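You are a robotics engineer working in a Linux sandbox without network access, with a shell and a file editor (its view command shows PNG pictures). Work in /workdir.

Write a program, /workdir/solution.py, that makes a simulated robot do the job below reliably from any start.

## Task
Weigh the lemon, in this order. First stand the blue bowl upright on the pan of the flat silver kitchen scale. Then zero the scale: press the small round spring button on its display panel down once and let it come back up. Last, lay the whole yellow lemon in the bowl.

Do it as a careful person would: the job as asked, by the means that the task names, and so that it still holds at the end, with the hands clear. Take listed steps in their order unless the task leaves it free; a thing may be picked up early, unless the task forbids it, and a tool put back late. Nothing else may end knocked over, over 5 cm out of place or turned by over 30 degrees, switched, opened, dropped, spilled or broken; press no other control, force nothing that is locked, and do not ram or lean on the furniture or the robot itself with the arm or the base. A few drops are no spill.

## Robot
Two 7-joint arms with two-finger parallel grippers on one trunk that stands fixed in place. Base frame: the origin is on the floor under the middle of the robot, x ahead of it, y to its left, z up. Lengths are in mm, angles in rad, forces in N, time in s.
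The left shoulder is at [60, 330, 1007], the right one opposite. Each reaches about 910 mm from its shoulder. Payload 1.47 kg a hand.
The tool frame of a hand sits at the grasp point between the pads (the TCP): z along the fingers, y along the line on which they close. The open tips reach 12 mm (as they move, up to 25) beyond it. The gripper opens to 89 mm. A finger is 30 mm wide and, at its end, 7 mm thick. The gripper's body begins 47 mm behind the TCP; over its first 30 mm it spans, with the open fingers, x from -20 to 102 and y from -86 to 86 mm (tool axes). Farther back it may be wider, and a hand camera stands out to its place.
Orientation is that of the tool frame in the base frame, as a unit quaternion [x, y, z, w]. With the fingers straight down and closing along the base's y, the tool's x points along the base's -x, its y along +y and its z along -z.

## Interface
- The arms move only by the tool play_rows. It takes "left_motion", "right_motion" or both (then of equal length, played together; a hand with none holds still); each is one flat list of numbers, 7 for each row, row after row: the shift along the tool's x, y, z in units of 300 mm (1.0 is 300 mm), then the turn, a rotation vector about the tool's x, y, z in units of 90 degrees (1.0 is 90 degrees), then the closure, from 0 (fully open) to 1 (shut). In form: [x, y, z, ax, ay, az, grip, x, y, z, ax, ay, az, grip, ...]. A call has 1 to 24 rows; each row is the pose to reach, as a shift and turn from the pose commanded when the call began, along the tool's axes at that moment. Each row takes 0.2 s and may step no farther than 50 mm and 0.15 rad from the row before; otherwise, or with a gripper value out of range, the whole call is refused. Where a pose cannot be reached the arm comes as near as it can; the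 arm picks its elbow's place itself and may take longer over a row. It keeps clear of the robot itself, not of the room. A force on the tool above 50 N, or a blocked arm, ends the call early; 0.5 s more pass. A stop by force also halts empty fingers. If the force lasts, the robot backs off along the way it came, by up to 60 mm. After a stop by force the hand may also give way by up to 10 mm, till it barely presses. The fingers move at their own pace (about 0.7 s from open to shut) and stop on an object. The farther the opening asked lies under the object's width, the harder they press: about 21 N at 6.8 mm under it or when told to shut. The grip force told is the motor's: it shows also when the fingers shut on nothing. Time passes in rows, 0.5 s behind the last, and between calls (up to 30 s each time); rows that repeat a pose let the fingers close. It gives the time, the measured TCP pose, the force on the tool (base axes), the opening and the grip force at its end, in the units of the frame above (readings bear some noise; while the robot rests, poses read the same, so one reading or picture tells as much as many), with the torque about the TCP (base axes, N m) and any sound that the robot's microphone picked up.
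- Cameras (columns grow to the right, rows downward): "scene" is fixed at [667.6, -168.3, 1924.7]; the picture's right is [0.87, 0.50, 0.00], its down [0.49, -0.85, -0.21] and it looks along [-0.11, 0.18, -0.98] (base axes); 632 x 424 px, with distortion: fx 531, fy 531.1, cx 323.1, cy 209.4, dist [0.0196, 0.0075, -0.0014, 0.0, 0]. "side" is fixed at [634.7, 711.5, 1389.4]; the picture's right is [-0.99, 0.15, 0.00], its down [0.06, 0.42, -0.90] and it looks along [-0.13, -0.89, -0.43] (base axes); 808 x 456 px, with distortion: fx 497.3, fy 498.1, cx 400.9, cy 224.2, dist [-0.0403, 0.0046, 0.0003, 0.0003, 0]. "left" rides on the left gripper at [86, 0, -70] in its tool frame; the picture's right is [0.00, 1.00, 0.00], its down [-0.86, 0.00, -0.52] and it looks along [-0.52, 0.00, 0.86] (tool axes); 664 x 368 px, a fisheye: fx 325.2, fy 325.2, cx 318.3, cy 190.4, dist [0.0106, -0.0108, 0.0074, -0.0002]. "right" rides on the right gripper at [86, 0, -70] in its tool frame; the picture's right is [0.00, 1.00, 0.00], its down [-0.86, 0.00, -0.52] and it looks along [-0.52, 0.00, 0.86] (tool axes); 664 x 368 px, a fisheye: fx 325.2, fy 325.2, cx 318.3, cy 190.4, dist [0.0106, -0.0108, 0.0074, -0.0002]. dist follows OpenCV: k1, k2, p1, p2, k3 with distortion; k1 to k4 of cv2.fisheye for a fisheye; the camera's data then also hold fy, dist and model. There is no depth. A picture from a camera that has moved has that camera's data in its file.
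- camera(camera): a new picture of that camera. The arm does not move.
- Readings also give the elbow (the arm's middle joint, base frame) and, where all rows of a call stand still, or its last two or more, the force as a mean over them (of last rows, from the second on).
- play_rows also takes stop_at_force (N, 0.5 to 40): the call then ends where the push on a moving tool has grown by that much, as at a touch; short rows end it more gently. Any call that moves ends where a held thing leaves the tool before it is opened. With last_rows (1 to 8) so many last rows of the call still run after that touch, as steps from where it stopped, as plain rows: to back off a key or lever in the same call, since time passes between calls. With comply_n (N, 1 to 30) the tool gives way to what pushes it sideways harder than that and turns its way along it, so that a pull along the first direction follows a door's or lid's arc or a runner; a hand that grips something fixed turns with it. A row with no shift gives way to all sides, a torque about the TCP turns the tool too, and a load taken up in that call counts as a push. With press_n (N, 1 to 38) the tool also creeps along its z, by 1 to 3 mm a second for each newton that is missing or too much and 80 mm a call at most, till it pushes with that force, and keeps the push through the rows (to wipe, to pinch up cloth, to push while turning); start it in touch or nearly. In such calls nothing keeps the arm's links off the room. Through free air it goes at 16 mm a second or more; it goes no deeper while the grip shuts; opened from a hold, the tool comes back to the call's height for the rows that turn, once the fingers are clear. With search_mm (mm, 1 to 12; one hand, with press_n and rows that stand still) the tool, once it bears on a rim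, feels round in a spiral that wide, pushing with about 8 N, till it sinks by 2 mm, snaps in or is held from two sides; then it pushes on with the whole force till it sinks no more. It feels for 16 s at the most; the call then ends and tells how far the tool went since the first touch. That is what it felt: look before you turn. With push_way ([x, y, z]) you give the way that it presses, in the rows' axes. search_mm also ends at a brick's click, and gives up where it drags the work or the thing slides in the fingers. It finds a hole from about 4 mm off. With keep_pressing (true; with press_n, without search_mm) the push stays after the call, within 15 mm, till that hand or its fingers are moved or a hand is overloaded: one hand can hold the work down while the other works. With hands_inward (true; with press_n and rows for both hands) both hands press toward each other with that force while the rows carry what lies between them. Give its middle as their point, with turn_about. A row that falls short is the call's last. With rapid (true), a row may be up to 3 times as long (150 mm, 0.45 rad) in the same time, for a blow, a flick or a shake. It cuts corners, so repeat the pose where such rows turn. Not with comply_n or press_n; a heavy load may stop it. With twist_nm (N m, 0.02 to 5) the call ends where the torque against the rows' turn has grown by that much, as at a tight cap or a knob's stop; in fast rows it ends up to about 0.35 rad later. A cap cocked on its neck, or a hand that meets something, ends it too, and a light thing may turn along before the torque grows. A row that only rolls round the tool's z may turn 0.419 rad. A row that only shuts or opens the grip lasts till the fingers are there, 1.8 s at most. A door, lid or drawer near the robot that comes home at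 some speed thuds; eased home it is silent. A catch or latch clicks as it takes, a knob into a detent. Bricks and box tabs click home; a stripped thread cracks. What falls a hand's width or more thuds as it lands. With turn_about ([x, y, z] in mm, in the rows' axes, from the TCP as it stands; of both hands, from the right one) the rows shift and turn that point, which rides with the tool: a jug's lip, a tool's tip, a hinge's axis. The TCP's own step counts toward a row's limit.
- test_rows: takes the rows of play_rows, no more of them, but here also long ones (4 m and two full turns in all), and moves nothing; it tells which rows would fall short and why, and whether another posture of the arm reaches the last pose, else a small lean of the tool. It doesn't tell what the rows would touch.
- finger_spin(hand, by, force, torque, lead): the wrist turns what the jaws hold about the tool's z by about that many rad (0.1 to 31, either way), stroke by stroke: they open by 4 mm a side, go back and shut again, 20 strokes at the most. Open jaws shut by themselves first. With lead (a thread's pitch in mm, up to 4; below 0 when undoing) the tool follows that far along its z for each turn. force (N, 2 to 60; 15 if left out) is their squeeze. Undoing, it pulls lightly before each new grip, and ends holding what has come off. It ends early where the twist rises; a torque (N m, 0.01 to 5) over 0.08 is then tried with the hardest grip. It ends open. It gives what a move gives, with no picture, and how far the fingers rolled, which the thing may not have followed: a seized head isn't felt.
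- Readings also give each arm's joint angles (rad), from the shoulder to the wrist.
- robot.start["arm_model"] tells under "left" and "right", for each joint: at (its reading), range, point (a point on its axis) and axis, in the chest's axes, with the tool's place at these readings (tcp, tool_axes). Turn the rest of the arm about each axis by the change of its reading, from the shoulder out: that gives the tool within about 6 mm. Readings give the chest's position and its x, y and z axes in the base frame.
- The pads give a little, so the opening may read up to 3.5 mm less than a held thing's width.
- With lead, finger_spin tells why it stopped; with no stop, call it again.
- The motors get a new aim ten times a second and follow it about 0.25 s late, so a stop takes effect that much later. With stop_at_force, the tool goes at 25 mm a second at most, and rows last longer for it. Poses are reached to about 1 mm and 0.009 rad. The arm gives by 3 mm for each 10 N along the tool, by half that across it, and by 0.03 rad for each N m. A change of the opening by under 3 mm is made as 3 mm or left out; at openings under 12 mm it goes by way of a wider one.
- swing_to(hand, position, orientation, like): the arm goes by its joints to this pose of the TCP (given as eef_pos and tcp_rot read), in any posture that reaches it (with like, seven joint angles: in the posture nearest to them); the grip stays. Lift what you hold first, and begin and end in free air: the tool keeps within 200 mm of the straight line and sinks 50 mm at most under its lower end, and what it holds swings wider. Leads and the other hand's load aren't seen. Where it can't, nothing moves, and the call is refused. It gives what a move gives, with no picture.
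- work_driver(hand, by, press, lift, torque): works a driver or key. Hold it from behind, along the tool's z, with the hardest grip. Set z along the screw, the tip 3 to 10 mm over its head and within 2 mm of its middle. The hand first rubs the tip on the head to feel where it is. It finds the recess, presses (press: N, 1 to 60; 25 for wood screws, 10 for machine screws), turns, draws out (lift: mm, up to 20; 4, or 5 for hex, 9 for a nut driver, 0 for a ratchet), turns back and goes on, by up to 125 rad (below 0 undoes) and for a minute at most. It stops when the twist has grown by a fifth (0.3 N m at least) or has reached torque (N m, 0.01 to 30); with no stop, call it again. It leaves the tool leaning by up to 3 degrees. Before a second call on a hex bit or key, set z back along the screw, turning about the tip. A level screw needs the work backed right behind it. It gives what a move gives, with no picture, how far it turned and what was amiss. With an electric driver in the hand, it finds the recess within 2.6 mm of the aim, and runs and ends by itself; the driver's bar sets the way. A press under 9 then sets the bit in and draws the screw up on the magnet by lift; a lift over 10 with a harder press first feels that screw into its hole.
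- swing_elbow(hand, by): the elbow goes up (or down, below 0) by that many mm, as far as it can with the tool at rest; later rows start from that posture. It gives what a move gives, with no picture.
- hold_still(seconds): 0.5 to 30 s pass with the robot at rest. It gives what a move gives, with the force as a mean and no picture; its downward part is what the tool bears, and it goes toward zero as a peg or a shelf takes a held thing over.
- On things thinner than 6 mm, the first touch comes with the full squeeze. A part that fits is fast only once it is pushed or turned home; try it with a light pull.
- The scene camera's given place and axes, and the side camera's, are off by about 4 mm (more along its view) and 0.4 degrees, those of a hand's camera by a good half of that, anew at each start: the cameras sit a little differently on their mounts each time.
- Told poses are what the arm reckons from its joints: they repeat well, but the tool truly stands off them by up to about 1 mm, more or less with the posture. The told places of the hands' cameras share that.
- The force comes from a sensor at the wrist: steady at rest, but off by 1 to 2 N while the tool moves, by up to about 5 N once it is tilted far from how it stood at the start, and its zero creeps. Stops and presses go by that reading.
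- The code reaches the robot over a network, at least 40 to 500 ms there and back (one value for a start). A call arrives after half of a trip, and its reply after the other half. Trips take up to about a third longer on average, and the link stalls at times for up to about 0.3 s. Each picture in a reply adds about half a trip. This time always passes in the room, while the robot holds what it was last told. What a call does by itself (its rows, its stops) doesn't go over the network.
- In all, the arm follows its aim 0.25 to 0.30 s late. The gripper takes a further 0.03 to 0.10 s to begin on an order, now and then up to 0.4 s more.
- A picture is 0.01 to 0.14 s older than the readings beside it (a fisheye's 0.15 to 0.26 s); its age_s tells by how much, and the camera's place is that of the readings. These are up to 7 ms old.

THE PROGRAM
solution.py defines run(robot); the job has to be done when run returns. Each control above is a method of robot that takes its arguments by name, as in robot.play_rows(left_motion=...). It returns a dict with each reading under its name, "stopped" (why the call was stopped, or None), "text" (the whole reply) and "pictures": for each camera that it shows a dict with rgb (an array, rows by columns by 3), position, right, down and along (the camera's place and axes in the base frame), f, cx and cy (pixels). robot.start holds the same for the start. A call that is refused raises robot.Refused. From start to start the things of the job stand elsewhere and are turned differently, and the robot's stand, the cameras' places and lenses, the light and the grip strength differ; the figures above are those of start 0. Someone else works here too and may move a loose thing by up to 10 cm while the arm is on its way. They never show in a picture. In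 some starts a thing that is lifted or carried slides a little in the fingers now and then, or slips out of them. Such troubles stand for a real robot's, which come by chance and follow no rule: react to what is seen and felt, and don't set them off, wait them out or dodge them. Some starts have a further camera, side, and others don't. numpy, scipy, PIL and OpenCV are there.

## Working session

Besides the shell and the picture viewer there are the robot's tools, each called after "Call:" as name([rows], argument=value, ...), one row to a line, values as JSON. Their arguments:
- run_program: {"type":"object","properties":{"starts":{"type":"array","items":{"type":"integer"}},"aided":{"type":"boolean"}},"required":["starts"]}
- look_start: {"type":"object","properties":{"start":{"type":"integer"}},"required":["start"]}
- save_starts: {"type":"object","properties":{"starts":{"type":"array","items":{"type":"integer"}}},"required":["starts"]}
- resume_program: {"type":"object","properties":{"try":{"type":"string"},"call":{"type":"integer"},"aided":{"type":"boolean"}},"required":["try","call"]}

Start 0 reads:
t: 0.0
left_eef_pos: [375.0, 112.3, 1231.3]
left_tcp_rot: [-0.001, 1.0, 0.0, 0.0]
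left_contact_force: [0.0, 0.0, 0.0]
left_wrist_torque: [0.0, 0.0, 0.0]
left_opening: 88.9
left_grasp_force: 0.2
left_joint angles: [0.775, -0.173, -0.141, 1.447, -0.024, 1.866, -2.513]
left_elbow: [66.1, 335.0, 1304.9]
right_eef_pos: [352.7, -170.2, 1226.9]
right_tcp_rot: [0.0, 1.0, 0.0, 0.0]
right_contact_force: [0.0, 0.0, 0.0]
right_wrist_torque: [0.0, 0.0, 0.0]
right_opening: 88.9
right_grasp_force: 0.0
right_joint angles: [1.208, -0.403, -0.471, 1.613, -0.188, 1.887, -2.431]
right_elbow: [56.9, -406.0, 1295.0]
chest position: [-0.0, 0.0, 1007.0]
chest axes: [[1.0, 0.0002, 0.0], [-0.0002, 1.0, 0.0], [0.0, 0.0, 1.0]]
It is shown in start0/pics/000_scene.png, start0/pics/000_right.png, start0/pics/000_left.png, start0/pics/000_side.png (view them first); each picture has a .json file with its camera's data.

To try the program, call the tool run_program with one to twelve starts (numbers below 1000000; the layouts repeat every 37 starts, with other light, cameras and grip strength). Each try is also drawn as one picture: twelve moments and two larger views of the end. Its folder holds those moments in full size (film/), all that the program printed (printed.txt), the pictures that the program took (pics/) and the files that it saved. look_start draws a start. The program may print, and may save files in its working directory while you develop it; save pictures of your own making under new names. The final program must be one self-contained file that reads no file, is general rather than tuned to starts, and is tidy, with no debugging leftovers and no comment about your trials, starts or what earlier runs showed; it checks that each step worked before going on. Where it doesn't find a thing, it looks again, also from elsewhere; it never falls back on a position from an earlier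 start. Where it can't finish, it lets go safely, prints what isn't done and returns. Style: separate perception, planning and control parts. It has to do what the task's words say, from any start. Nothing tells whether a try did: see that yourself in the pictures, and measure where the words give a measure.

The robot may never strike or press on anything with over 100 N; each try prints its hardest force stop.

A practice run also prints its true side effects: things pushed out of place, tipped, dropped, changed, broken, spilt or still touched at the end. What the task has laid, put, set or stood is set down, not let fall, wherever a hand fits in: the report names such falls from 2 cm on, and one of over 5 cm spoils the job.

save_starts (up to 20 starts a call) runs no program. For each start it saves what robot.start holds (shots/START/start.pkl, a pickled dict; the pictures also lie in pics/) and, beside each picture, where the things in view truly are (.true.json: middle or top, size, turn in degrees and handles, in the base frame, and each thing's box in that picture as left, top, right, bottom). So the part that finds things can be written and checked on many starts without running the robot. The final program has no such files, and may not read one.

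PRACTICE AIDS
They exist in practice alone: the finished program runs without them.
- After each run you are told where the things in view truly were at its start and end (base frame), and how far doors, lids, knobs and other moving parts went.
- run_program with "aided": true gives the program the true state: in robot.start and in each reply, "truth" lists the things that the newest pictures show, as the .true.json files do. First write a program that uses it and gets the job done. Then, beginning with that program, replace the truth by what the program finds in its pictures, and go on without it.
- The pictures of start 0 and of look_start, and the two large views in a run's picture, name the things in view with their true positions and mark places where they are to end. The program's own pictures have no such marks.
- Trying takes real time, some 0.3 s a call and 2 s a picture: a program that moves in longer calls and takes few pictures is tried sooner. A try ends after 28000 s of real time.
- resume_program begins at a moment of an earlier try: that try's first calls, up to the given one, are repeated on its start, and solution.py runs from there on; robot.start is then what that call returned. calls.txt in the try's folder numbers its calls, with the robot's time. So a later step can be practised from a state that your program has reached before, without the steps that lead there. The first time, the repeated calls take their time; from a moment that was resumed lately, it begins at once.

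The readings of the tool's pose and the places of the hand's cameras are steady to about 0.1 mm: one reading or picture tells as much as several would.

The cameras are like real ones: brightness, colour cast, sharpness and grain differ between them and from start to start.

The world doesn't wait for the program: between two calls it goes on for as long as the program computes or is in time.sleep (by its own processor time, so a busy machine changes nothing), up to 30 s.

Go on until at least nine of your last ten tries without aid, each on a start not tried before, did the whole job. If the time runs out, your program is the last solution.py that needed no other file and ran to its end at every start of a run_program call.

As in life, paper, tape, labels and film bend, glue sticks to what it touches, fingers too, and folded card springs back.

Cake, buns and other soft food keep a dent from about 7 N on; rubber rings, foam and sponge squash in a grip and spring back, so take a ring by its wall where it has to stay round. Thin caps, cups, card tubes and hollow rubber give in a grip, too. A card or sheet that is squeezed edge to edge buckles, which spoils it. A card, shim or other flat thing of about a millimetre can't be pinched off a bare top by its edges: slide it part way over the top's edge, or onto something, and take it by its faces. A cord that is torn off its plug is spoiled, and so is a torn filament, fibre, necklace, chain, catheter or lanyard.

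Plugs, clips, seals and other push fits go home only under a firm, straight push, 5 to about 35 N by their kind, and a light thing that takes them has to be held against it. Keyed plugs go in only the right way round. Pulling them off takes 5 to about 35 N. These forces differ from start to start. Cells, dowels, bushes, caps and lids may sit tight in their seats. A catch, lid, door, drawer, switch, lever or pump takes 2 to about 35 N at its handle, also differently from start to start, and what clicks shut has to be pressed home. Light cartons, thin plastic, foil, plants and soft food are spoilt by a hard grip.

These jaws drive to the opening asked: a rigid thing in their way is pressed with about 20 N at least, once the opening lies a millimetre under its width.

```bash
cd /workdir; ls -laR . | head -50; for f in start0/pics/*.json; do echo $f; cat $f; echo; done; nproc; python3 -c "import cv2,scipy,numpy,sys;print(cv2.__version__,scipy.__version__,numpy.__version__,sys.version)"
```

```text
.:
total 16
drwxr-xr-x  4 agent agent 4096 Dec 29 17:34 .
drwxr-xr-x 22 root  root  4096 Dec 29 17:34 ..
drwxr-xr-x  2 agent agent 4096 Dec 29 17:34 pics
drwxr-xr-x  3 agent agent 4096 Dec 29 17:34 start0

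./pics:
total 8
drwxr-xr-x 2 agent agent 4096 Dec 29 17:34 .
drwxr-xr-x 4 agent agent 4096 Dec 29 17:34 ..

./start0:
total 12
drwxr-xr-x 3 agent agent 4096 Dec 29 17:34 .
drwxr-xr-x 4 agent agent 4096 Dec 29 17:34 ..
drwxr-xr-x 2 agent agent 4096 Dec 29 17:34 pics

./start0/pics:
total 1364
drwxr-xr-x 2 agent agent   4096 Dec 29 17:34 .
drwxr-xr-x 3 agent agent   4096 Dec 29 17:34 ..
-rw-r--r-- 1 agent agent    269 Jan  1  1970 000_left.json
-rw-r--r-- 1 agent agent 271486 Jan  1  1970 000_left.png
-rw-r--r-- 1 agent agent    268 Jan  1  1970 000_right.json
-rw-r--r-- 1 agent agent 343282 Jan  1  1970 000_right.png
-rw-r--r-- 1 agent agent    269 Jan  1  1970 000_scene.json
-rw-r--r-- 1 agent agent 309349 Jan  1  1970 000_scene.png
-rw-r--r-- 1 agent agent    273 Jan  1  1970 000_side.json
-rw-r--r-- 1 agent agent 438575 Jan  1  1970 000_side.png
start0/pics/000_left.json
{"position": [289.7, 112.3, 1301.6], "right": [-0.0015, 1.0, -0.0002], "down": [0.856, 0.0014, 0.5169], "along": [0.5169, 0.0006, -0.856], "f": 325.2, "cx": 318.3, "cy": 190.4, "fy": 325.2, "dist": [0.0106, -0.0108, 0.0074, -0.0002], "model": "fisheye", "age_s": 0.255}
start0/pics/000_right.json
{"position": [266.8, -170.1, 1297.0], "right": [-0.0008, 1.0, 0.0014], "down": [0.8563, 0.0, 0.5165], "along": [0.5165, 0.0016, -0.8563], "f": 325.2, "cx": 318.3, "cy": 190.4, "fy": 325.2, "dist": [0.0106, -0.0108, 0.0074, -0.0002], "model": "fisheye", "age_s": 0.185}
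start0/pics/000_scene.json
{"position": [667.6, -168.3, 1924.7], "right": [0.8664, 0.4994, 0.0], "down": [0.488, -0.8466, -0.2122], "along": [-0.106, 0.1839, -0.9772], "f": 531.0, "cx": 323.1, "cy": 209.4, "fy": 531.1, "dist": [0.0196, 0.0075, -0.0014, 0.0, 0], "model": "radial", "age_s": 0.028}
start0/pics/000_side.json
{"position": [634.7, 711.5, 1389.4], "right": [-0.9893, 0.1461, 0.0], "down": [0.0626, 0.4239, -0.9035], "along": [-0.132, -0.8938, -0.4285], "f": 497.3, "cx": 400.9, "cy": 224.2, "fy": 498.1, "dist": [-0.0403, 0.0046, 0.0003, 0.0003, 0], "model": "radial", "age_s": 0.021}
2
4.12.0 1.16.1 2.3.5 3.13.15 (main, Aug  5 2026, 12:25:43) [GCC 15.3.0]
```

View /workdir/start0/pics/000_scene.png

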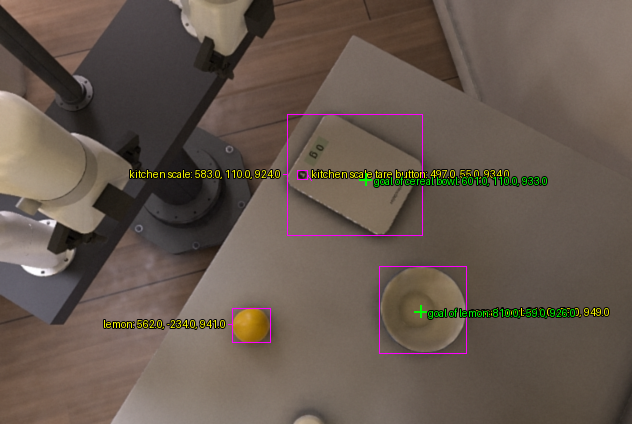

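View /workdir/start0/pics/000_side.png

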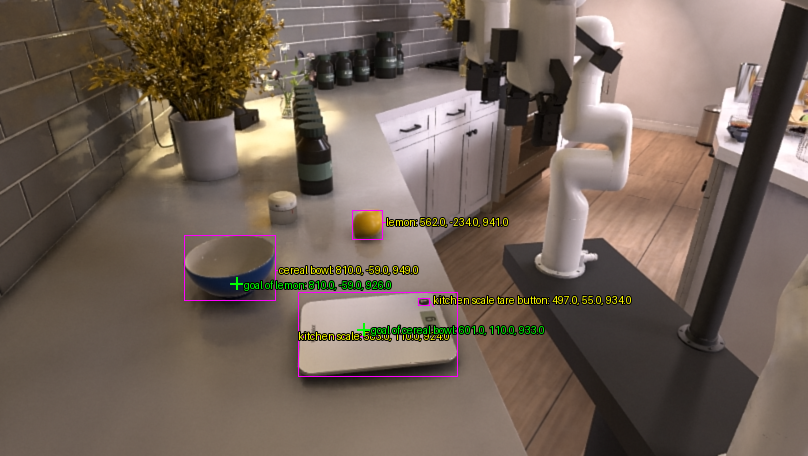

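View /workdir/start0/pics/000_left.png

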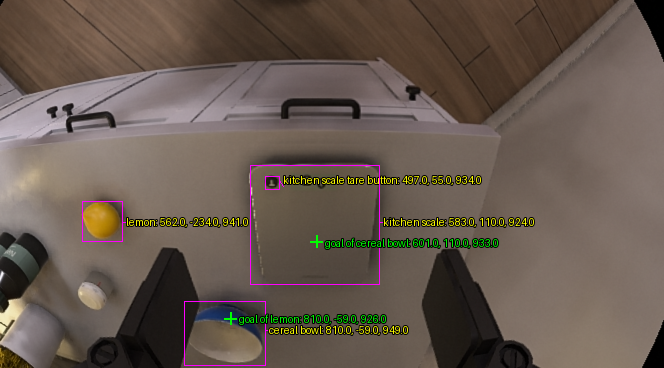

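View /workdir/start0/pics/000_right.png

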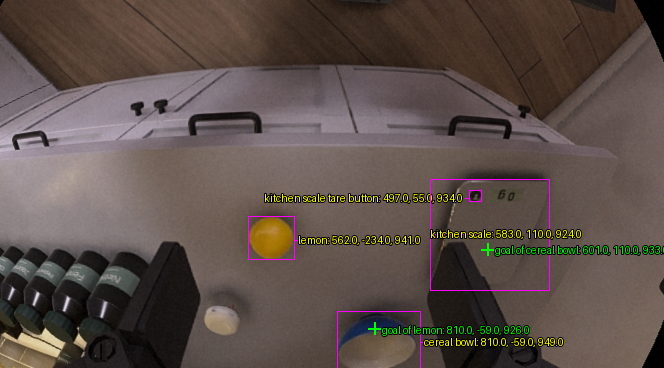

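Call:
save_starts(starts=[0,1,2,3,4,5,6,7,8,9,10,11,12,13,14,15,16,17,18,19])

```text
shots/0: start.pkl, pics/000_scene.true.json, pics/000_right.true.json, pics/000_left.true.json, pics/000_side.true.json
shots/1: start.pkl, pics/000_scene.true.json, pics/000_right.true.json, pics/000_left.true.json, pics/000_side.true.json
shots/2: start.pkl, pics/000_scene.true.json, pics/000_right.true.json, pics/000_left.true.json, pics/000_side.true.json
shots/3: start.pkl, pics/000_scene.true.json, pics/000_right.true.json, pics/000_left.true.json, pics/000_side.true.json
shots/4: start.pkl, pics/000_scene.true.json, pics/000_right.true.json, pics/000_left.true.json, pics/000_side.true.json
shots/5: start.pkl, pics/000_scene.true.json, pics/000_right.true.json, pics/000_left.true.json, pics/000_side.true.json
shots/6: start.pkl, pics/000_scene.true.json, pics/000_right.true.json, pics/000_left.true.json, pics/000_side.true.json
shots/7: start.pkl, pics/000_scene.true.json, pics/000_right.true.json, pics/000_left.true.json, pics/000_side.true.json
shots/8: start.pkl, pics/000_scene.true.json, pics/000_right.true.json, pics/000_left.true.json, pics/000_side.true.json
shots/9: start.pkl, pics/000_scene.true.json, pics/000_right.true.json, pics/000_left.true.json, pics/000_side.true.json
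shots/10: start.pkl, pics/000_scene.true.json, pics/000_right.true.json, pics/000_left.true.json, pics/000_side.true.json
shots/11: start.pkl, pics/000_scene.true.json, pics/000_right.true.json, pics/000_left.true.json, pics/000_side.true.json
shots/12: start.pkl, pics/000_scene.true.json, pics/000_right.true.json, pics/000_left.true.json, pics/000_side.true.json
shots/13: start.pkl, pics/000_scene.true.json, pics/000_right.true.json, pics/000_left.true.json, pics/000_side.true.json
shots/14: start.pkl, pics/000_scene.true.json, pics/000_right.true.json, pics/000_left.true.json, pics/000_side.true.json
shots/15: start.pkl, pics/000_scene.true.json, pics/000_right.true.json, pics/000_left.true.json, pics/000_side.true.json
shots/16: start.pkl, pics/000_scene.true.json, pics/000_right.true.json, pics/000_left.true.json, pics/000_side.true.json
shots/17: start.pkl, pics/000_scene.true.json, pics/000_right.true.json, pics/000_left.true.json, pics/000_side.true.json
shots/18: start.pkl, pics/000_scene.true.json, pics/000_right.true.json, pics/000_left.true.json, pics/000_side.true.json
shots/19: start.pkl, pics/000_scene.true.json, pics/000_right.true.json, pics/000_left.true.json, pics/000_side.true.json
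```

```bash
cd /workdir; ls shots/0 shots/0/pics; cat shots/0/pics/000_scene.true.json; echo; cat shots/0/pics/000_left.true.json; python3 -c "
import pickle
d=pickle.load(open('shots/0/start.pkl','rb'))
for k,v in d.items():
    if k=='pictures':
        for c,p in v.items(): print(c,{a:(b if a!='rgb' else b.shape) for a,b in p.items()})
    else: print(k,repr(v))
"
```

```text
shots/0:
pics
start.pkl

shots/0/pics:
000_left.json
000_left.png
000_left.true.json
000_right.json
000_right.png
000_right.true.json
000_scene.json
000_scene.png
000_scene.true.json
000_side.json
000_side.png
000_side.true.json
{"time_s": 0.0, "things": [{"name": "cereal bowl", "centre": [810.0, -59.0, 949.0], "size": [150.0, 148.0, 68.0], "yaw": 57.0, "tilt": 0, "foot_top_z": [915.0, 983.0], "box": [379, 266, 466, 353]}, {"name": "kitchen scale pan", "top": [601.0, 110.0, 933.0], "size": [146.0, 140.0], "yaw": -90.0}, {"name": "kitchen scale tare button", "centre": [497.0, 55.0, 934.0], "handles": [[497.0, 55.0, 936.0]], "moves": "slides", "axis": [0.0, 0.0, -1.0], "now": -0.0, "shut_open": [0.0, 2.0], "box": [297, 170, 307, 179]}, {"name": "lemon", "centre": [562.0, -234.0, 941.0], "size": [60.0, 78.0, 60.0], "yaw": 144.0, "tilt": 51, "foot_top_z": [884.0, 999.0], "box": [232, 308, 270, 342]}, {"name": "kitchen scale", "centre": [583.0, 110.0, 924.0], "size": [170.0, 220.0, 18.0], "yaw": -90.0, "tilt": 0, "foot_top_z": [915.0, 933.0], "box": [287, 114, 422, 235]}]}
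{"time_s": 0.0, "things": [{"name": "cereal bowl", "centre": [810.0, -59.0, 949.0], "size": [150.0, 148.0, 68.0], "yaw": 57.0, "tilt": 0, "foot_top_z": [915.0, 983.0], "box": [184, 301, 265, 365]}, {"name": "kitchen scale pan", "top": [601.0, 110.0, 933.0], "size": [146.0, 140.0], "yaw": -90.0}, {"name": "kitchen scale tare button", "centre": [497.0, 55.0, 934.0], "handles": [[497.0, 55.0, 936.0]], "moves": "slides", "axis": [0.0, 0.0, -1.0], "now": -0.0, "shut_open": [0.0, 2.0], "box": [265, 176, 279, 189]}, {"name": "lemon", "centre": [562.0, -234.0, 941.0], "size": [60.0, 78.0, 60.0], "yaw": 144.0, "tilt": 51, "foot_top_z": [884.0, 999.0], "box": [82, 201, 122, 241]}, {"name": "kitchen scale", "centre": [583.0, 110.0, 924.0], "size": [170.0, 220.0, 18.0], "yaw": -90.0, "tilt": 0, "foot_top_z": [915.0, 933.0], "box": [250, 165, 379, 284]}]}stopped None
text 't: 0.0\nleft_eef_pos: [375.0, 112.3, 1231.3]\nleft_tcp_rot: [-0.001, 1.0, 0.0, 0.0]\nleft_contact_force: [0.0, 0.0, 0.0]\nleft_wrist_torque: [0.0, 0.0, 0.0]\nleft_opening: 88.9\nleft_grasp_force: 0.2\nleft_joint angles: [0.775, -0.173, -0.141, 1.447, -0.024, 1.866, -2.513]\nleft_elbow: [66.1, 335.0, 1304.9]\nright_eef_pos: [352.7, -170.2, 1226.9]\nright_tcp_rot: [0.0, 1.0, 0.0, 0.0]\nright_contact_force: [0.0, 0.0, 0.0]\nright_wrist_torque: [0.0, 0.0, 0.0]\nright_opening: 88.9\nright_grasp_force: 0.0\nright_joint angles: [1.208, -0.403, -0.471, 1.613, -0.188, 1.887, -2.431]\nright_elbow: [56.9, -406.0, 1295.0]\nchest position: [-0.0, 0.0, 1007.0]\nchest axes: [[1.0, 0.0002, 0.0], [-0.0002, 1.0, 0.0], [0.0, 0.0, 1.0]]'
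t 0.0
left_eef_pos [375.0, 112.3, 1231.3]
left_tcp_rot [-0.001, 1.0, 0.0, 0.0]
left_contact_force [0.0, 0.0, 0.0]
left_wrist_torque [0.0, 0.0, 0.0]
left_opening 88.9
left_grasp_force 0.2
left_joint angles [0.775, -0.173, -0.141, 1.447, -0.024, 1.866, -2.513]
left_elbow [66.1, 335.0, 1304.9]
right_eef_pos [352.7, -170.2, 1226.9]
right_tcp_rot [0.0, 1.0, 0.0, 0.0]
right_contact_force [0.0, 0.0, 0.0]
right_wrist_torque [0.0, 0.0, 0.0]
right_opening 88.9
right_grasp_force 0.0
right_joint angles [1.208, -0.403, -0.471, 1.613, -0.188, 1.887, -2.431]
right_elbow [56.9, -406.0, 1295.0]
chest position [-0.0, 0.0, 1007.0]
chest axes [[1.0, 0.0002, 0.0], [-0.0002, 1.0, 0.0], [0.0, 0.0, 1.0]]
scene {'position': array([ 667.6, -168.3, 1924.7]), 'right': array([0.8664, 0.4994, 0.    ]), 'down': array([ 0.488 , -0.8466, -0.2122]), 'along': array([-0.106 ,  0.1839, -0.9772]), 'f': 531.0, 'cx': 323.1, 'cy': 209.4, 'fy': 531.1, 'dist': array([ 0.0196,  0.0075, -0.0014,  0.    ,  0.    ]), 'model': 'radial', 'age_s': 0.028, 'rgb': (424, 632, 3)}
right {'position': array([ 266.8, -170.1, 1297. ]), 'right': array([-8.0e-04,  1.0e+00,  1.4e-03]), 'down': array([0.8563, 0.    , 0.5165]), 'along': array([ 0.5165,  0.0016, -0.8563]), 'f': 325.2, 'cx': 318.3, 'cy': 190.4, 'fy': 325.2, 'dist': array([ 0.0106, -0.0108,  0.0074, -0.0002]), 'model': 'fisheye', 'age_s': 0.185, 'rgb': (368, 664, 3)}
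left {'position': array([ 289.7,  112.3, 1301.6]), 'right': array([-1.5e-03,  1.0e+00, -2.0e-04]), 'down': array([0.856 , 0.0014, 0.5169]), 'along': array([ 5.169e-01,  6.000e-04, -8.560e-01]), 'f': 325.2, 'cx': 318.3, 'cy': 190.4, 'fy': 325.2, 'dist': array([ 0.0106, -0.0108,  0.0074, -0.0002]), 'model': 'fisheye', 'age_s': 0.255, 'rgb': (368, 664, 3)}
side {'position': array([ 634.7,  711.5, 1389.4]), 'right': array([-0.9893,  0.1461,  0.    ]), 'down': array([ 0.0626,  0.4239, -0.9035]), 'along': array([-0.132 , -0.8938, -0.4285]), 'f': 497.3, 'cx': 400.9, 'cy': 224.2, 'fy': 498.1, 'dist': array([-0.0403,  0.0046,  0.0003,  0.0003,  0.    ]), 'model': 'radial', 'age_s': 0.021, 'rgb': (456, 808, 3)}
arm_model {'left': {'at': [0.77475, -0.17279, -0.14155, 1.44758, -0.02461, 1.86506, -2.5124], 'range': [[-3.05433, 3.05433], [-2.02458, 2.05949], [-3.05433, 3.05433], [-0.05236, 3.15905], [-3.05433, 3.05433], [-1.65806, 3.10669], [-3.05433, 3.05433]], 'point': [[60.0, 330.0, 0.0], [60.0, 330.0, 0.0], [24.0, 365.3, 288.6], [65.8, 334.7, 297.6], [314.0, 156.9, 471.1], [314.0, 156.9, 471.1], [375.4, 112.2, 374.1]], 'axis': [[0.0, 0.0, -1.0], [0.6996, 0.7145, 0.0], [0.1229, -0.1203, -0.9851], [0.5933, 0.8046, -0.0243], [-0.7744, 0.5623, -0.2901], [0.5877, 0.8091, -0.0007], [0.0003, 0.0006, 1.0]], 'slides': [False, False, False, False, False, False, False], 'tcp': [375.4, 112.1, 224.3], 'tool_axes': [[-1.0, -0.0009, 0.0003], [-0.0009, 1.0, -0.0006], [-0.0003, -0.0006, -1.0]]}, 'right': {'at': [1.20777, -0.403, -0.47176, 1.61234, -0.18762, 1.88688, -2.43177], 'range': [[-3.05433, 3.05433], [-2.02458, 2.05949], [-3.05433, 3.05433], [-0.05236, 3.15905], [-3.05433, 3.05433], [-1.65806, 3.10669], [-3.05433, 3.05433]], 'point': [[60.0, -330.0, 0.0], [60.0, -330.0, 0.0], [19.2, -437.4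, 269.5], [56.8, -405.7, 287.9], [295.3, -220.0, 466.7], [295.3, -220.0, 466.7], [352.8, -170.4, 369.7]], 'axis': [[0.0, 0.0, 1.0], [-0.9349, 0.355, 0.0], [-0.1392, -0.3666, 0.9199], [-0.6843, 0.7071, 0.1782], [0.721, 0.6194, 0.3108], [-0.6519, 0.7583, 0.0009], [-0.0007, 0.0006, -1.0]], 'slides': [False, False, False, False, False, False, False], 'tcp': [352.7, -170.3, 219.9], 'tool_axes': [[-1.0, -0.0002, 0.0007], [-0.0002, 1.0, 0.0006], [-0.0007, 0.0006, -1.0]]}}
```

```bash
cd /workdir; mkdir -p dev; cat > dev/sheet.py <<'E'
import pickle,json,sys,numpy as np,cv2
def load(s):
    d=pickle.load(open(f'/workdir/shots/{s}/start.pkl','rb'))
    return d
def truth(s):
    import glob
    T={}
    for f in glob.glob(f'/workdir/shots/{s}/pics/*.true.json'):
        for t in json.load(open(f))['things']: T.setdefault(t['name'],t)
    return T
if __name__=='__main__':
  for s in range(20):
    d=load(s);T=truth(s)
    print(s,list(d['pictures']),d['left_eef_pos'],d['right_eef_pos'],d['chest position'],d['pictures']['scene']['position'],d['pictures']['scene']['rgb'].shape,d['pictures']['left']['rgb'].shape)
    for n,t in T.items(): print('    ',n,t.get('centre',t.get('top')),t.get('size'),t.get('yaw'),t.get('tilt'),t.get('foot_top_z'))
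  for cam in ['scene','left','right','side']:
    ims=[]
    for s in range(20):
        d=load(s)
        if cam in d['pictures']:
            im=cv2.resize(d['pictures'][cam]['rgb'],(500,320),interpolation=cv2.INTER_AREA)
        else: im=np.zeros((320,500,3),np.uint8)
        im=im.copy();cv2.putText(im,str(s),(5,25),0,0.9,(255,0,0),2);ims.append(im)
    sh=np.vstack([np.hstack(ims[i:i+4]) for i in range(0,20,4)])
    cv2.imwrite(f'/workdir/dev/sheet_{cam}.png',sh[...,::-1])
E
python3 dev/sheet.py
```

```text
0 ['scene', 'right', 'left', 'side'] [375.0, 112.3, 1231.3] [352.7, -170.2, 1226.9] [-0.0, 0.0, 1007.0] [ 667.6 -168.3 1924.7] (424, 632, 3) (368, 664, 3)
     cereal bowl [810.0, -59.0, 949.0] [150.0, 148.0, 68.0] 57.0 0 [915.0, 983.0]
     kitchen scale pan [601.0, 110.0, 933.0] [146.0, 140.0] -90.0 None None
     kitchen scale tare button [497.0, 55.0, 934.0] None None None None
     lemon [562.0, -234.0, 941.0] [60.0, 78.0, 60.0] 144.0 51 [884.0, 999.0]
     kitchen scale [583.0, 110.0, 924.0] [170.0, 220.0, 18.0] -90.0 0 [915.0, 933.0]
1 ['scene', 'right', 'left', 'side'] [384.9, 69.5, 1174.0] [323.8, -220.4, 1263.6] [0.0, 0.0, 1007.0] [ 902.2 -107.2 1944.4] (424, 632, 3) (368, 664, 3)
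     cereal bowl [617.0, -360.0, 949.0] [150.0, 148.0, 68.0] -131.0 0 [915.0, 983.0]
     kitchen scale pan [661.0, 159.0, 933.0] [146.0, 140.0] -90.0 None None
     kitchen scale tare button [557.0, 104.0, 934.0] None None None None
     lemon [731.0, -116.0, 941.0] [60.0, 78.0, 60.0] 118.0 51 [884.0, 999.0]
     kitchen scale [643.0, 159.0, 924.0] [170.0, 220.0, 18.0] -90.0 0 [915.0, 933.0]
2 ['scene', 'right', 'left', 'side'] [308.9, 85.7, 1244.0] [324.5, -219.1, 1199.9] [0.1, -0.0, 1007.0] [ 854.    15.9 1992.4] (424, 632, 3) (368, 664, 3)
     cereal bowl [786.0, -351.0, 949.0] [150.0, 148.0, 68.0] 122.0 0 [915.0, 983.0]
     kitchen scale pan [791.0, 159.0, 933.0] [146.0, 140.0] -90.0 None None
     kitchen scale tare button [687.0, 104.0, 934.0] None None None None
     lemon [783.0, -123.0, 941.0] [60.0, 78.0, 60.0] 109.0 51 [884.0, 999.0]
3 ['scene', 'right', 'left', 'side'] [303.7, 102.1, 1289.9] [332.3, -207.4, 1213.3] [-0.0, -0.0, 1007.0] [ 665.5  130.9 1909.7] (424, 632, 3) (368, 664, 3)
     cereal bowl [686.0, -222.0, 949.0] [150.0, 148.0, 68.0] 151.0 0 [915.0, 983.0]
     kitchen scale pan [661.0, 101.0, 933.0] [146.0, 140.0] -90.0 None None
     kitchen scale tare button [557.0, 46.0, 934.0] None None None None
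     lemon [548.0, -55.0, 941.0] [60.0, 78.0, 60.0] -124.0 51 [884.0, 999.0]
4 ['scene', 'right', 'left', 'side'] [374.5, 113.6, 1198.9] [343.7, -188.1, 1197.3] [0.1, 0.1, 1006.9] [ 674.9  -96.4 1898.8] (424, 632, 3) (368, 664, 3)
     cereal bowl [736.0, -175.0, 949.0] [150.0, 148.0, 68.0] -125.0 0 [915.0, 983.0]
     kitchen scale pan [614.0, 53.0, 933.0] [146.0, 140.0] -90.0 None None
     kitchen scale tare button [510.0, -2.0, 934.0] None None None None
     lemon [502.0, -102.0, 941.0] [60.0, 78.0, 60.0] -124.0 51 [884.0, 999.0]
     kitchen scale [596.0, 53.0, 924.0] [170.0, 220.0, 18.0] -90.0 0 [915.0, 933.0]
5 ['scene', 'right', 'left', 'side'] [311.3, 77.9, 1252.8] [337.3, -199.2, 1263.1] [0.2, 0.1, 1007.0] [ 613.9  109.7 1958.2] (424, 632, 3) (368, 664, 3)
     cereal bowl [656.0, -168.0, 949.0] [150.0, 148.0, 68.0] 40.0 0 [915.0, 983.0]
     kitchen scale pan [734.0, 173.0, 933.0] [146.0, 140.0] -90.0 None None
     kitchen scale tare button [630.0, 118.0, 934.0] None None None None
     lemon [801.0, -46.0, 941.0] [60.0, 78.0, 60.0] -107.0 51 [884.0, 999.0]
6 ['scene', 'right', 'left', 'side'] [316.5, 48.3, 1254.1] [312.4, -236.5, 1216.4] [0.0, -0.0, 1006.9] [ 835.6 -103.1 1948.2] (424, 632, 3) (368, 664, 3)
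     cereal bowl [866.0, -237.0, 949.0] [150.0, 148.0, 68.0] 115.0 0 [915.0, 983.0]
     kitchen scale pan [647.0, 86.0, 933.0] [146.0, 140.0] -90.0 None None
     kitchen scale tare button [543.0, 31.0, 934.0] None None None None
     lemon [509.0, -99.0, 941.0] [60.0, 78.0, 60.0] -110.0 51 [884.0, 999.0]
7 ['scene', 'right', 'left', 'side'] [374.7, 113.0, 1223.6] [300.8, -110.5, 1274.4] [-0.0, 0.1, 1007.0] [ 820.5  135.7 1911.3] (424, 632, 3) (368, 664, 3)
     cereal bowl [758.0, -61.0, 949.0] [150.0, 148.0, 68.0] 166.0 0 [915.0, 983.0]
     kitchen scale pan [648.0, 172.0, 933.0] [146.0, 140.0] -90.0 None None
     kitchen scale tare button [544.0, 117.0, 934.0] None None None None
     lemon [500.0, -190.0, 941.0] [60.0, 78.0, 60.0] -109.0 51 [884.0, 999.0]
     kitchen scale [630.0, 172.0, 924.0] [170.0, 220.0, 18.0] -90.0 0 [915.0, 933.0]
8 ['scene', 'right', 'left', 'side'] [458.2, 63.5, 1204.4] [298.5, -253.1, 1275.3] [-0.1, 0.0, 1006.9] [ 840.8 -154.7 1909.8] (424, 632, 3) (368, 664, 3)
     cereal bowl [608.0, -315.0, 949.0] [150.0, 148.0, 68.0] -148.0 0 [915.0, 983.0]
     kitchen scale pan [658.0, 97.0, 933.0] [146.0, 140.0] -90.0 None None
     kitchen scale tare button [554.0, 42.0, 934.0] None None None None
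     lemon [526.0, -159.0, 941.0] [60.0, 78.0, 60.0] -122.0 51 [884.0, 999.0]
     kitchen scale [640.0, 97.0, 924.0] [170.0, 220.0, 18.0] -90.0 0 [915.0, 933.0]
9 ['scene', 'right', 'left', 'side'] [292.8, 129.0, 1272.4] [354.7, -166.1, 1266.7] [0.1, 0.1, 1007.0] [ 666.8  -34.6 1968.3] (424, 632, 3) (368, 664, 3)
     cereal bowl [815.0, -88.0, 949.0] [150.0, 148.0, 68.0] 154.0 0 [915.0, 983.0]
     kitchen scale pan [657.0, 163.0, 933.0] [146.0, 140.0] -90.0 None None
     kitchen scale tare button [553.0, 108.0, 934.0] None None None None
     lemon [564.0, -193.0, 941.0] [60.0, 78.0, 60.0] 122.0 51 [884.0, 999.0]
10 ['scene', 'right', 'left', 'side'] [364.9, 140.7, 1227.9] [302.1, -107.5, 1285.0] [-0.0, -0.1, 1006.9] [ 805.9 -136.8 1957.4] (424, 632, 3) (368, 664, 3)
     cereal bowl [873.0, -39.0, 949.0] [150.0, 148.0, 68.0] -112.0 0 [915.0, 983.0]
     kitchen scale pan [775.0, 214.0, 933.0] [146.0, 140.0] -90.0 None None
     kitchen scale tare button [671.0, 159.0, 934.0] None None None None
     lemon [593.0, -110.0, 941.0] [60.0, 78.0, 60.0] -89.0 51 [884.0, 999.0]
11 ['scene', 'right', 'left', 'side'] [379.0, 98.5, 1196.2] [292.2, -131.5, 1302.6] [0.1, 0.0, 1006.9] [ 777.2  -80.  1931.6] (424, 632, 3) (368, 664, 3)
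     cereal bowl [852.0, -152.0, 949.0] [150.0, 148.0, 68.0] 178.0 0 [915.0, 983.0]
     kitchen scale pan [654.0, 93.0, 933.0] [146.0, 140.0] -90.0 None None
     kitchen scale tare button [550.0, 38.0, 934.0] None None None None
     lemon [608.0, -153.0, 941.0] [60.0, 78.0, 60.0] 108.0 51 [884.0, 999.0]
     kitchen scale [636.0, 93.0, 924.0] [170.0, 220.0, 18.0] -90.0 0 [915.0, 933.0]
12 ['scene', 'right', 'left', 'side'] [380.0, 95.3, 1208.6] [273.0, -167.3, 1296.7] [0.1, 0.0, 1006.9] [ 784.3 -297.6 1894.1] (424, 632, 3) (368, 664, 3)
     cereal bowl [623.0, -269.0, 949.0] [150.0, 148.0, 68.0] 152.0 0 [915.0, 983.0]
     kitchen scale pan [715.0, 105.0, 933.0] [146.0, 140.0] -90.0 None None
     kitchen scale tare button [611.0, 50.0, 934.0] None None None None
     lemon [802.0, -123.0, 941.0] [60.0, 78.0, 60.0] 92.0 51 [884.0, 999.0]
     kitchen scale [697.0, 105.0, 924.0] [170.0, 220.0, 18.0] -90.0 0 [915.0, 933.0]
13 ['scene', 'right', 'left', 'side'] [264.5, 379.9, 1302.7] [317.2, 45.0, 1174.4] [-0.0, -0.1, 1006.8] [ 639.2  247.5 1917.3] (424, 632, 3) (368, 664, 3)
     cereal bowl [697.0, 445.0, 949.0] [150.0, 148.0, 68.0] 68.0 0 [915.0, 983.0]
     kitchen scale pan [447.0, 472.0, 933.0] [146.0, 140.0] -45.0 None None
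     kitchen scale tare button [412.0, 359.0, 934.0] None None None None
     lemon [650.0, 186.0, 941.0] [60.0, 78.0, 60.0] 28.0 51 [884.0, 999.0]
     kitchen scale [434.0, 459.0, 924.0] [170.0, 220.0, 18.0] -45.0 0 [915.0, 933.0]
14 ['scene', 'right', 'left', 'side'] [311.5, 76.0, 1235.2] [358.7, -155.0, 1198.0] [-0.0, 0.0, 1006.9] [ 564.2  250.7 1869.3] (424, 632, 3) (368, 664, 3)
     cereal bowl [742.0, -123.0, 949.0] [150.0, 148.0, 68.0] -153.0 0 [915.0, 983.0]
     kitchen scale pan [596.0, 106.0, 933.0] [146.0, 140.0] -90.0 None None
     kitchen scale tare button [492.0, 51.0, 934.0] None None None None
     lemon [499.0, -152.0, 941.0] [60.0, 78.0, 60.0] -86.0 51 [884.0, 999.0]
     kitchen scale [578.0, 106.0, 924.0] [170.0, 220.0, 18.0] -90.0 0 [915.0, 933.0]
15 ['scene', 'right', 'left', 'side'] [305.0, 97.5, 1282.4] [287.0, -142.2, 1296.2] [-0.1, 0.2, 1007.0] [ 738.6  268.3 1897.8] (424, 632, 3) (368, 664, 3)
     cereal bowl [598.0, -160.0, 949.0] [150.0, 148.0, 68.0] -113.0 0 [915.0, 983.0]
     kitchen scale pan [599.0, 221.0, 933.0] [146.0, 140.0] -90.0 None None
     kitchen scale tare button [495.0, 166.0, 934.0] None None None None
     lemon [523.0, -16.0, 941.0] [60.0, 78.0, 60.0] 53.0 51 [884.0, 999.0]
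16 ['scene', 'right', 'left', 'side'] [364.0, 143.1, 1199.3] [344.2, -186.9, 1224.6] [-0.1, 0.0, 1007.0] [ 793.1  -24.9 1938.8] (424, 632, 3) (368, 664, 3)
     cereal bowl [551.0, -128.0, 949.0] [150.0, 148.0, 68.0] 41.0 0 [915.0, 983.0]
     kitchen scale pan [715.0, 176.0, 933.0] [146.0, 140.0] -90.0 None None
     kitchen scale tare button [611.0, 120.0, 934.0] None None None None
     lemon [823.0, -82.0, 941.0] [60.0, 78.0, 60.0] 143.0 51 [884.0, 999.0]
     kitchen scale [697.0, 175.0, 924.0] [170.0, 220.0, 18.0] -90.0 0 [915.0, 933.0]
17 ['scene', 'right', 'left', 'side'] [259.2, 384.0, 1249.1] [391.0, 4.1, 1174.2] [0.1, -0.2, 1007.1] [ 764.2  286.  1921.6] (424, 632, 3) (368, 664, 3)
     cereal bowl [667.0, 506.0, 949.0] [150.0, 148.0, 68.0] 149.0 0 [915.0, 983.0]
     kitchen scale pan [397.0, 519.0, 933.0] [146.0, 140.0] -45.0 None None
     kitchen scale tare button [362.0, 406.0, 934.0] None None None None
     lemon [526.0, 277.0, 941.0] [60.0, 78.0, 60.0] 133.0 51 [884.0, 999.0]
     kitchen scale [384.0, 506.0, 924.0] [170.0, 220.0, 18.0] -45.0 0 [915.0, 933.0]
18 ['scene', 'right', 'left', 'side'] [317.8, 39.0, 1174.0] [323.3, -220.7, 1206.3] [0.1, 0.0, 1007.0] [ 798.9 -269.5 1902.3] (424, 632, 3) (368, 664, 3)
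     cereal bowl [623.0, -299.0, 949.0] [150.0, 148.0, 68.0] 11.0 0 [915.0, 983.0]
     kitchen scale pan [615.0, 55.0, 933.0] [146.0, 140.0] -90.0 None None
     kitchen scale tare button [512.0, 0.0, 934.0] None None None None
     lemon [524.0, -180.0, 941.0] [60.0, 78.0, 60.0] 26.0 51 [884.0, 999.0]
     kitchen scale [597.0, 55.0, 924.0] [170.0, 220.0, 18.0] -90.0 0 [915.0, 933.0]
19 ['scene', 'right', 'left', 'side'] [293.2, 130.8, 1300.5] [369.3, -130.5, 1222.0] [-0.1, -0.1, 1007.0] [ 489.6  -63.1 1939.6] (424, 632, 3) (368, 664, 3)
     cereal bowl [701.0, -93.0, 949.0] [150.0, 148.0, 68.0] -63.0 0 [915.0, 983.0]
     kitchen scale pan [667.0, 223.0, 933.0] [146.0, 140.0] -90.0 None None
     kitchen scale tare button [563.0, 168.0, 934.0] None None None None
     lemon [557.0, 13.0, 941.0] [60.0, 78.0, 60.0] -37.0 51 [884.0, 999.0]
```

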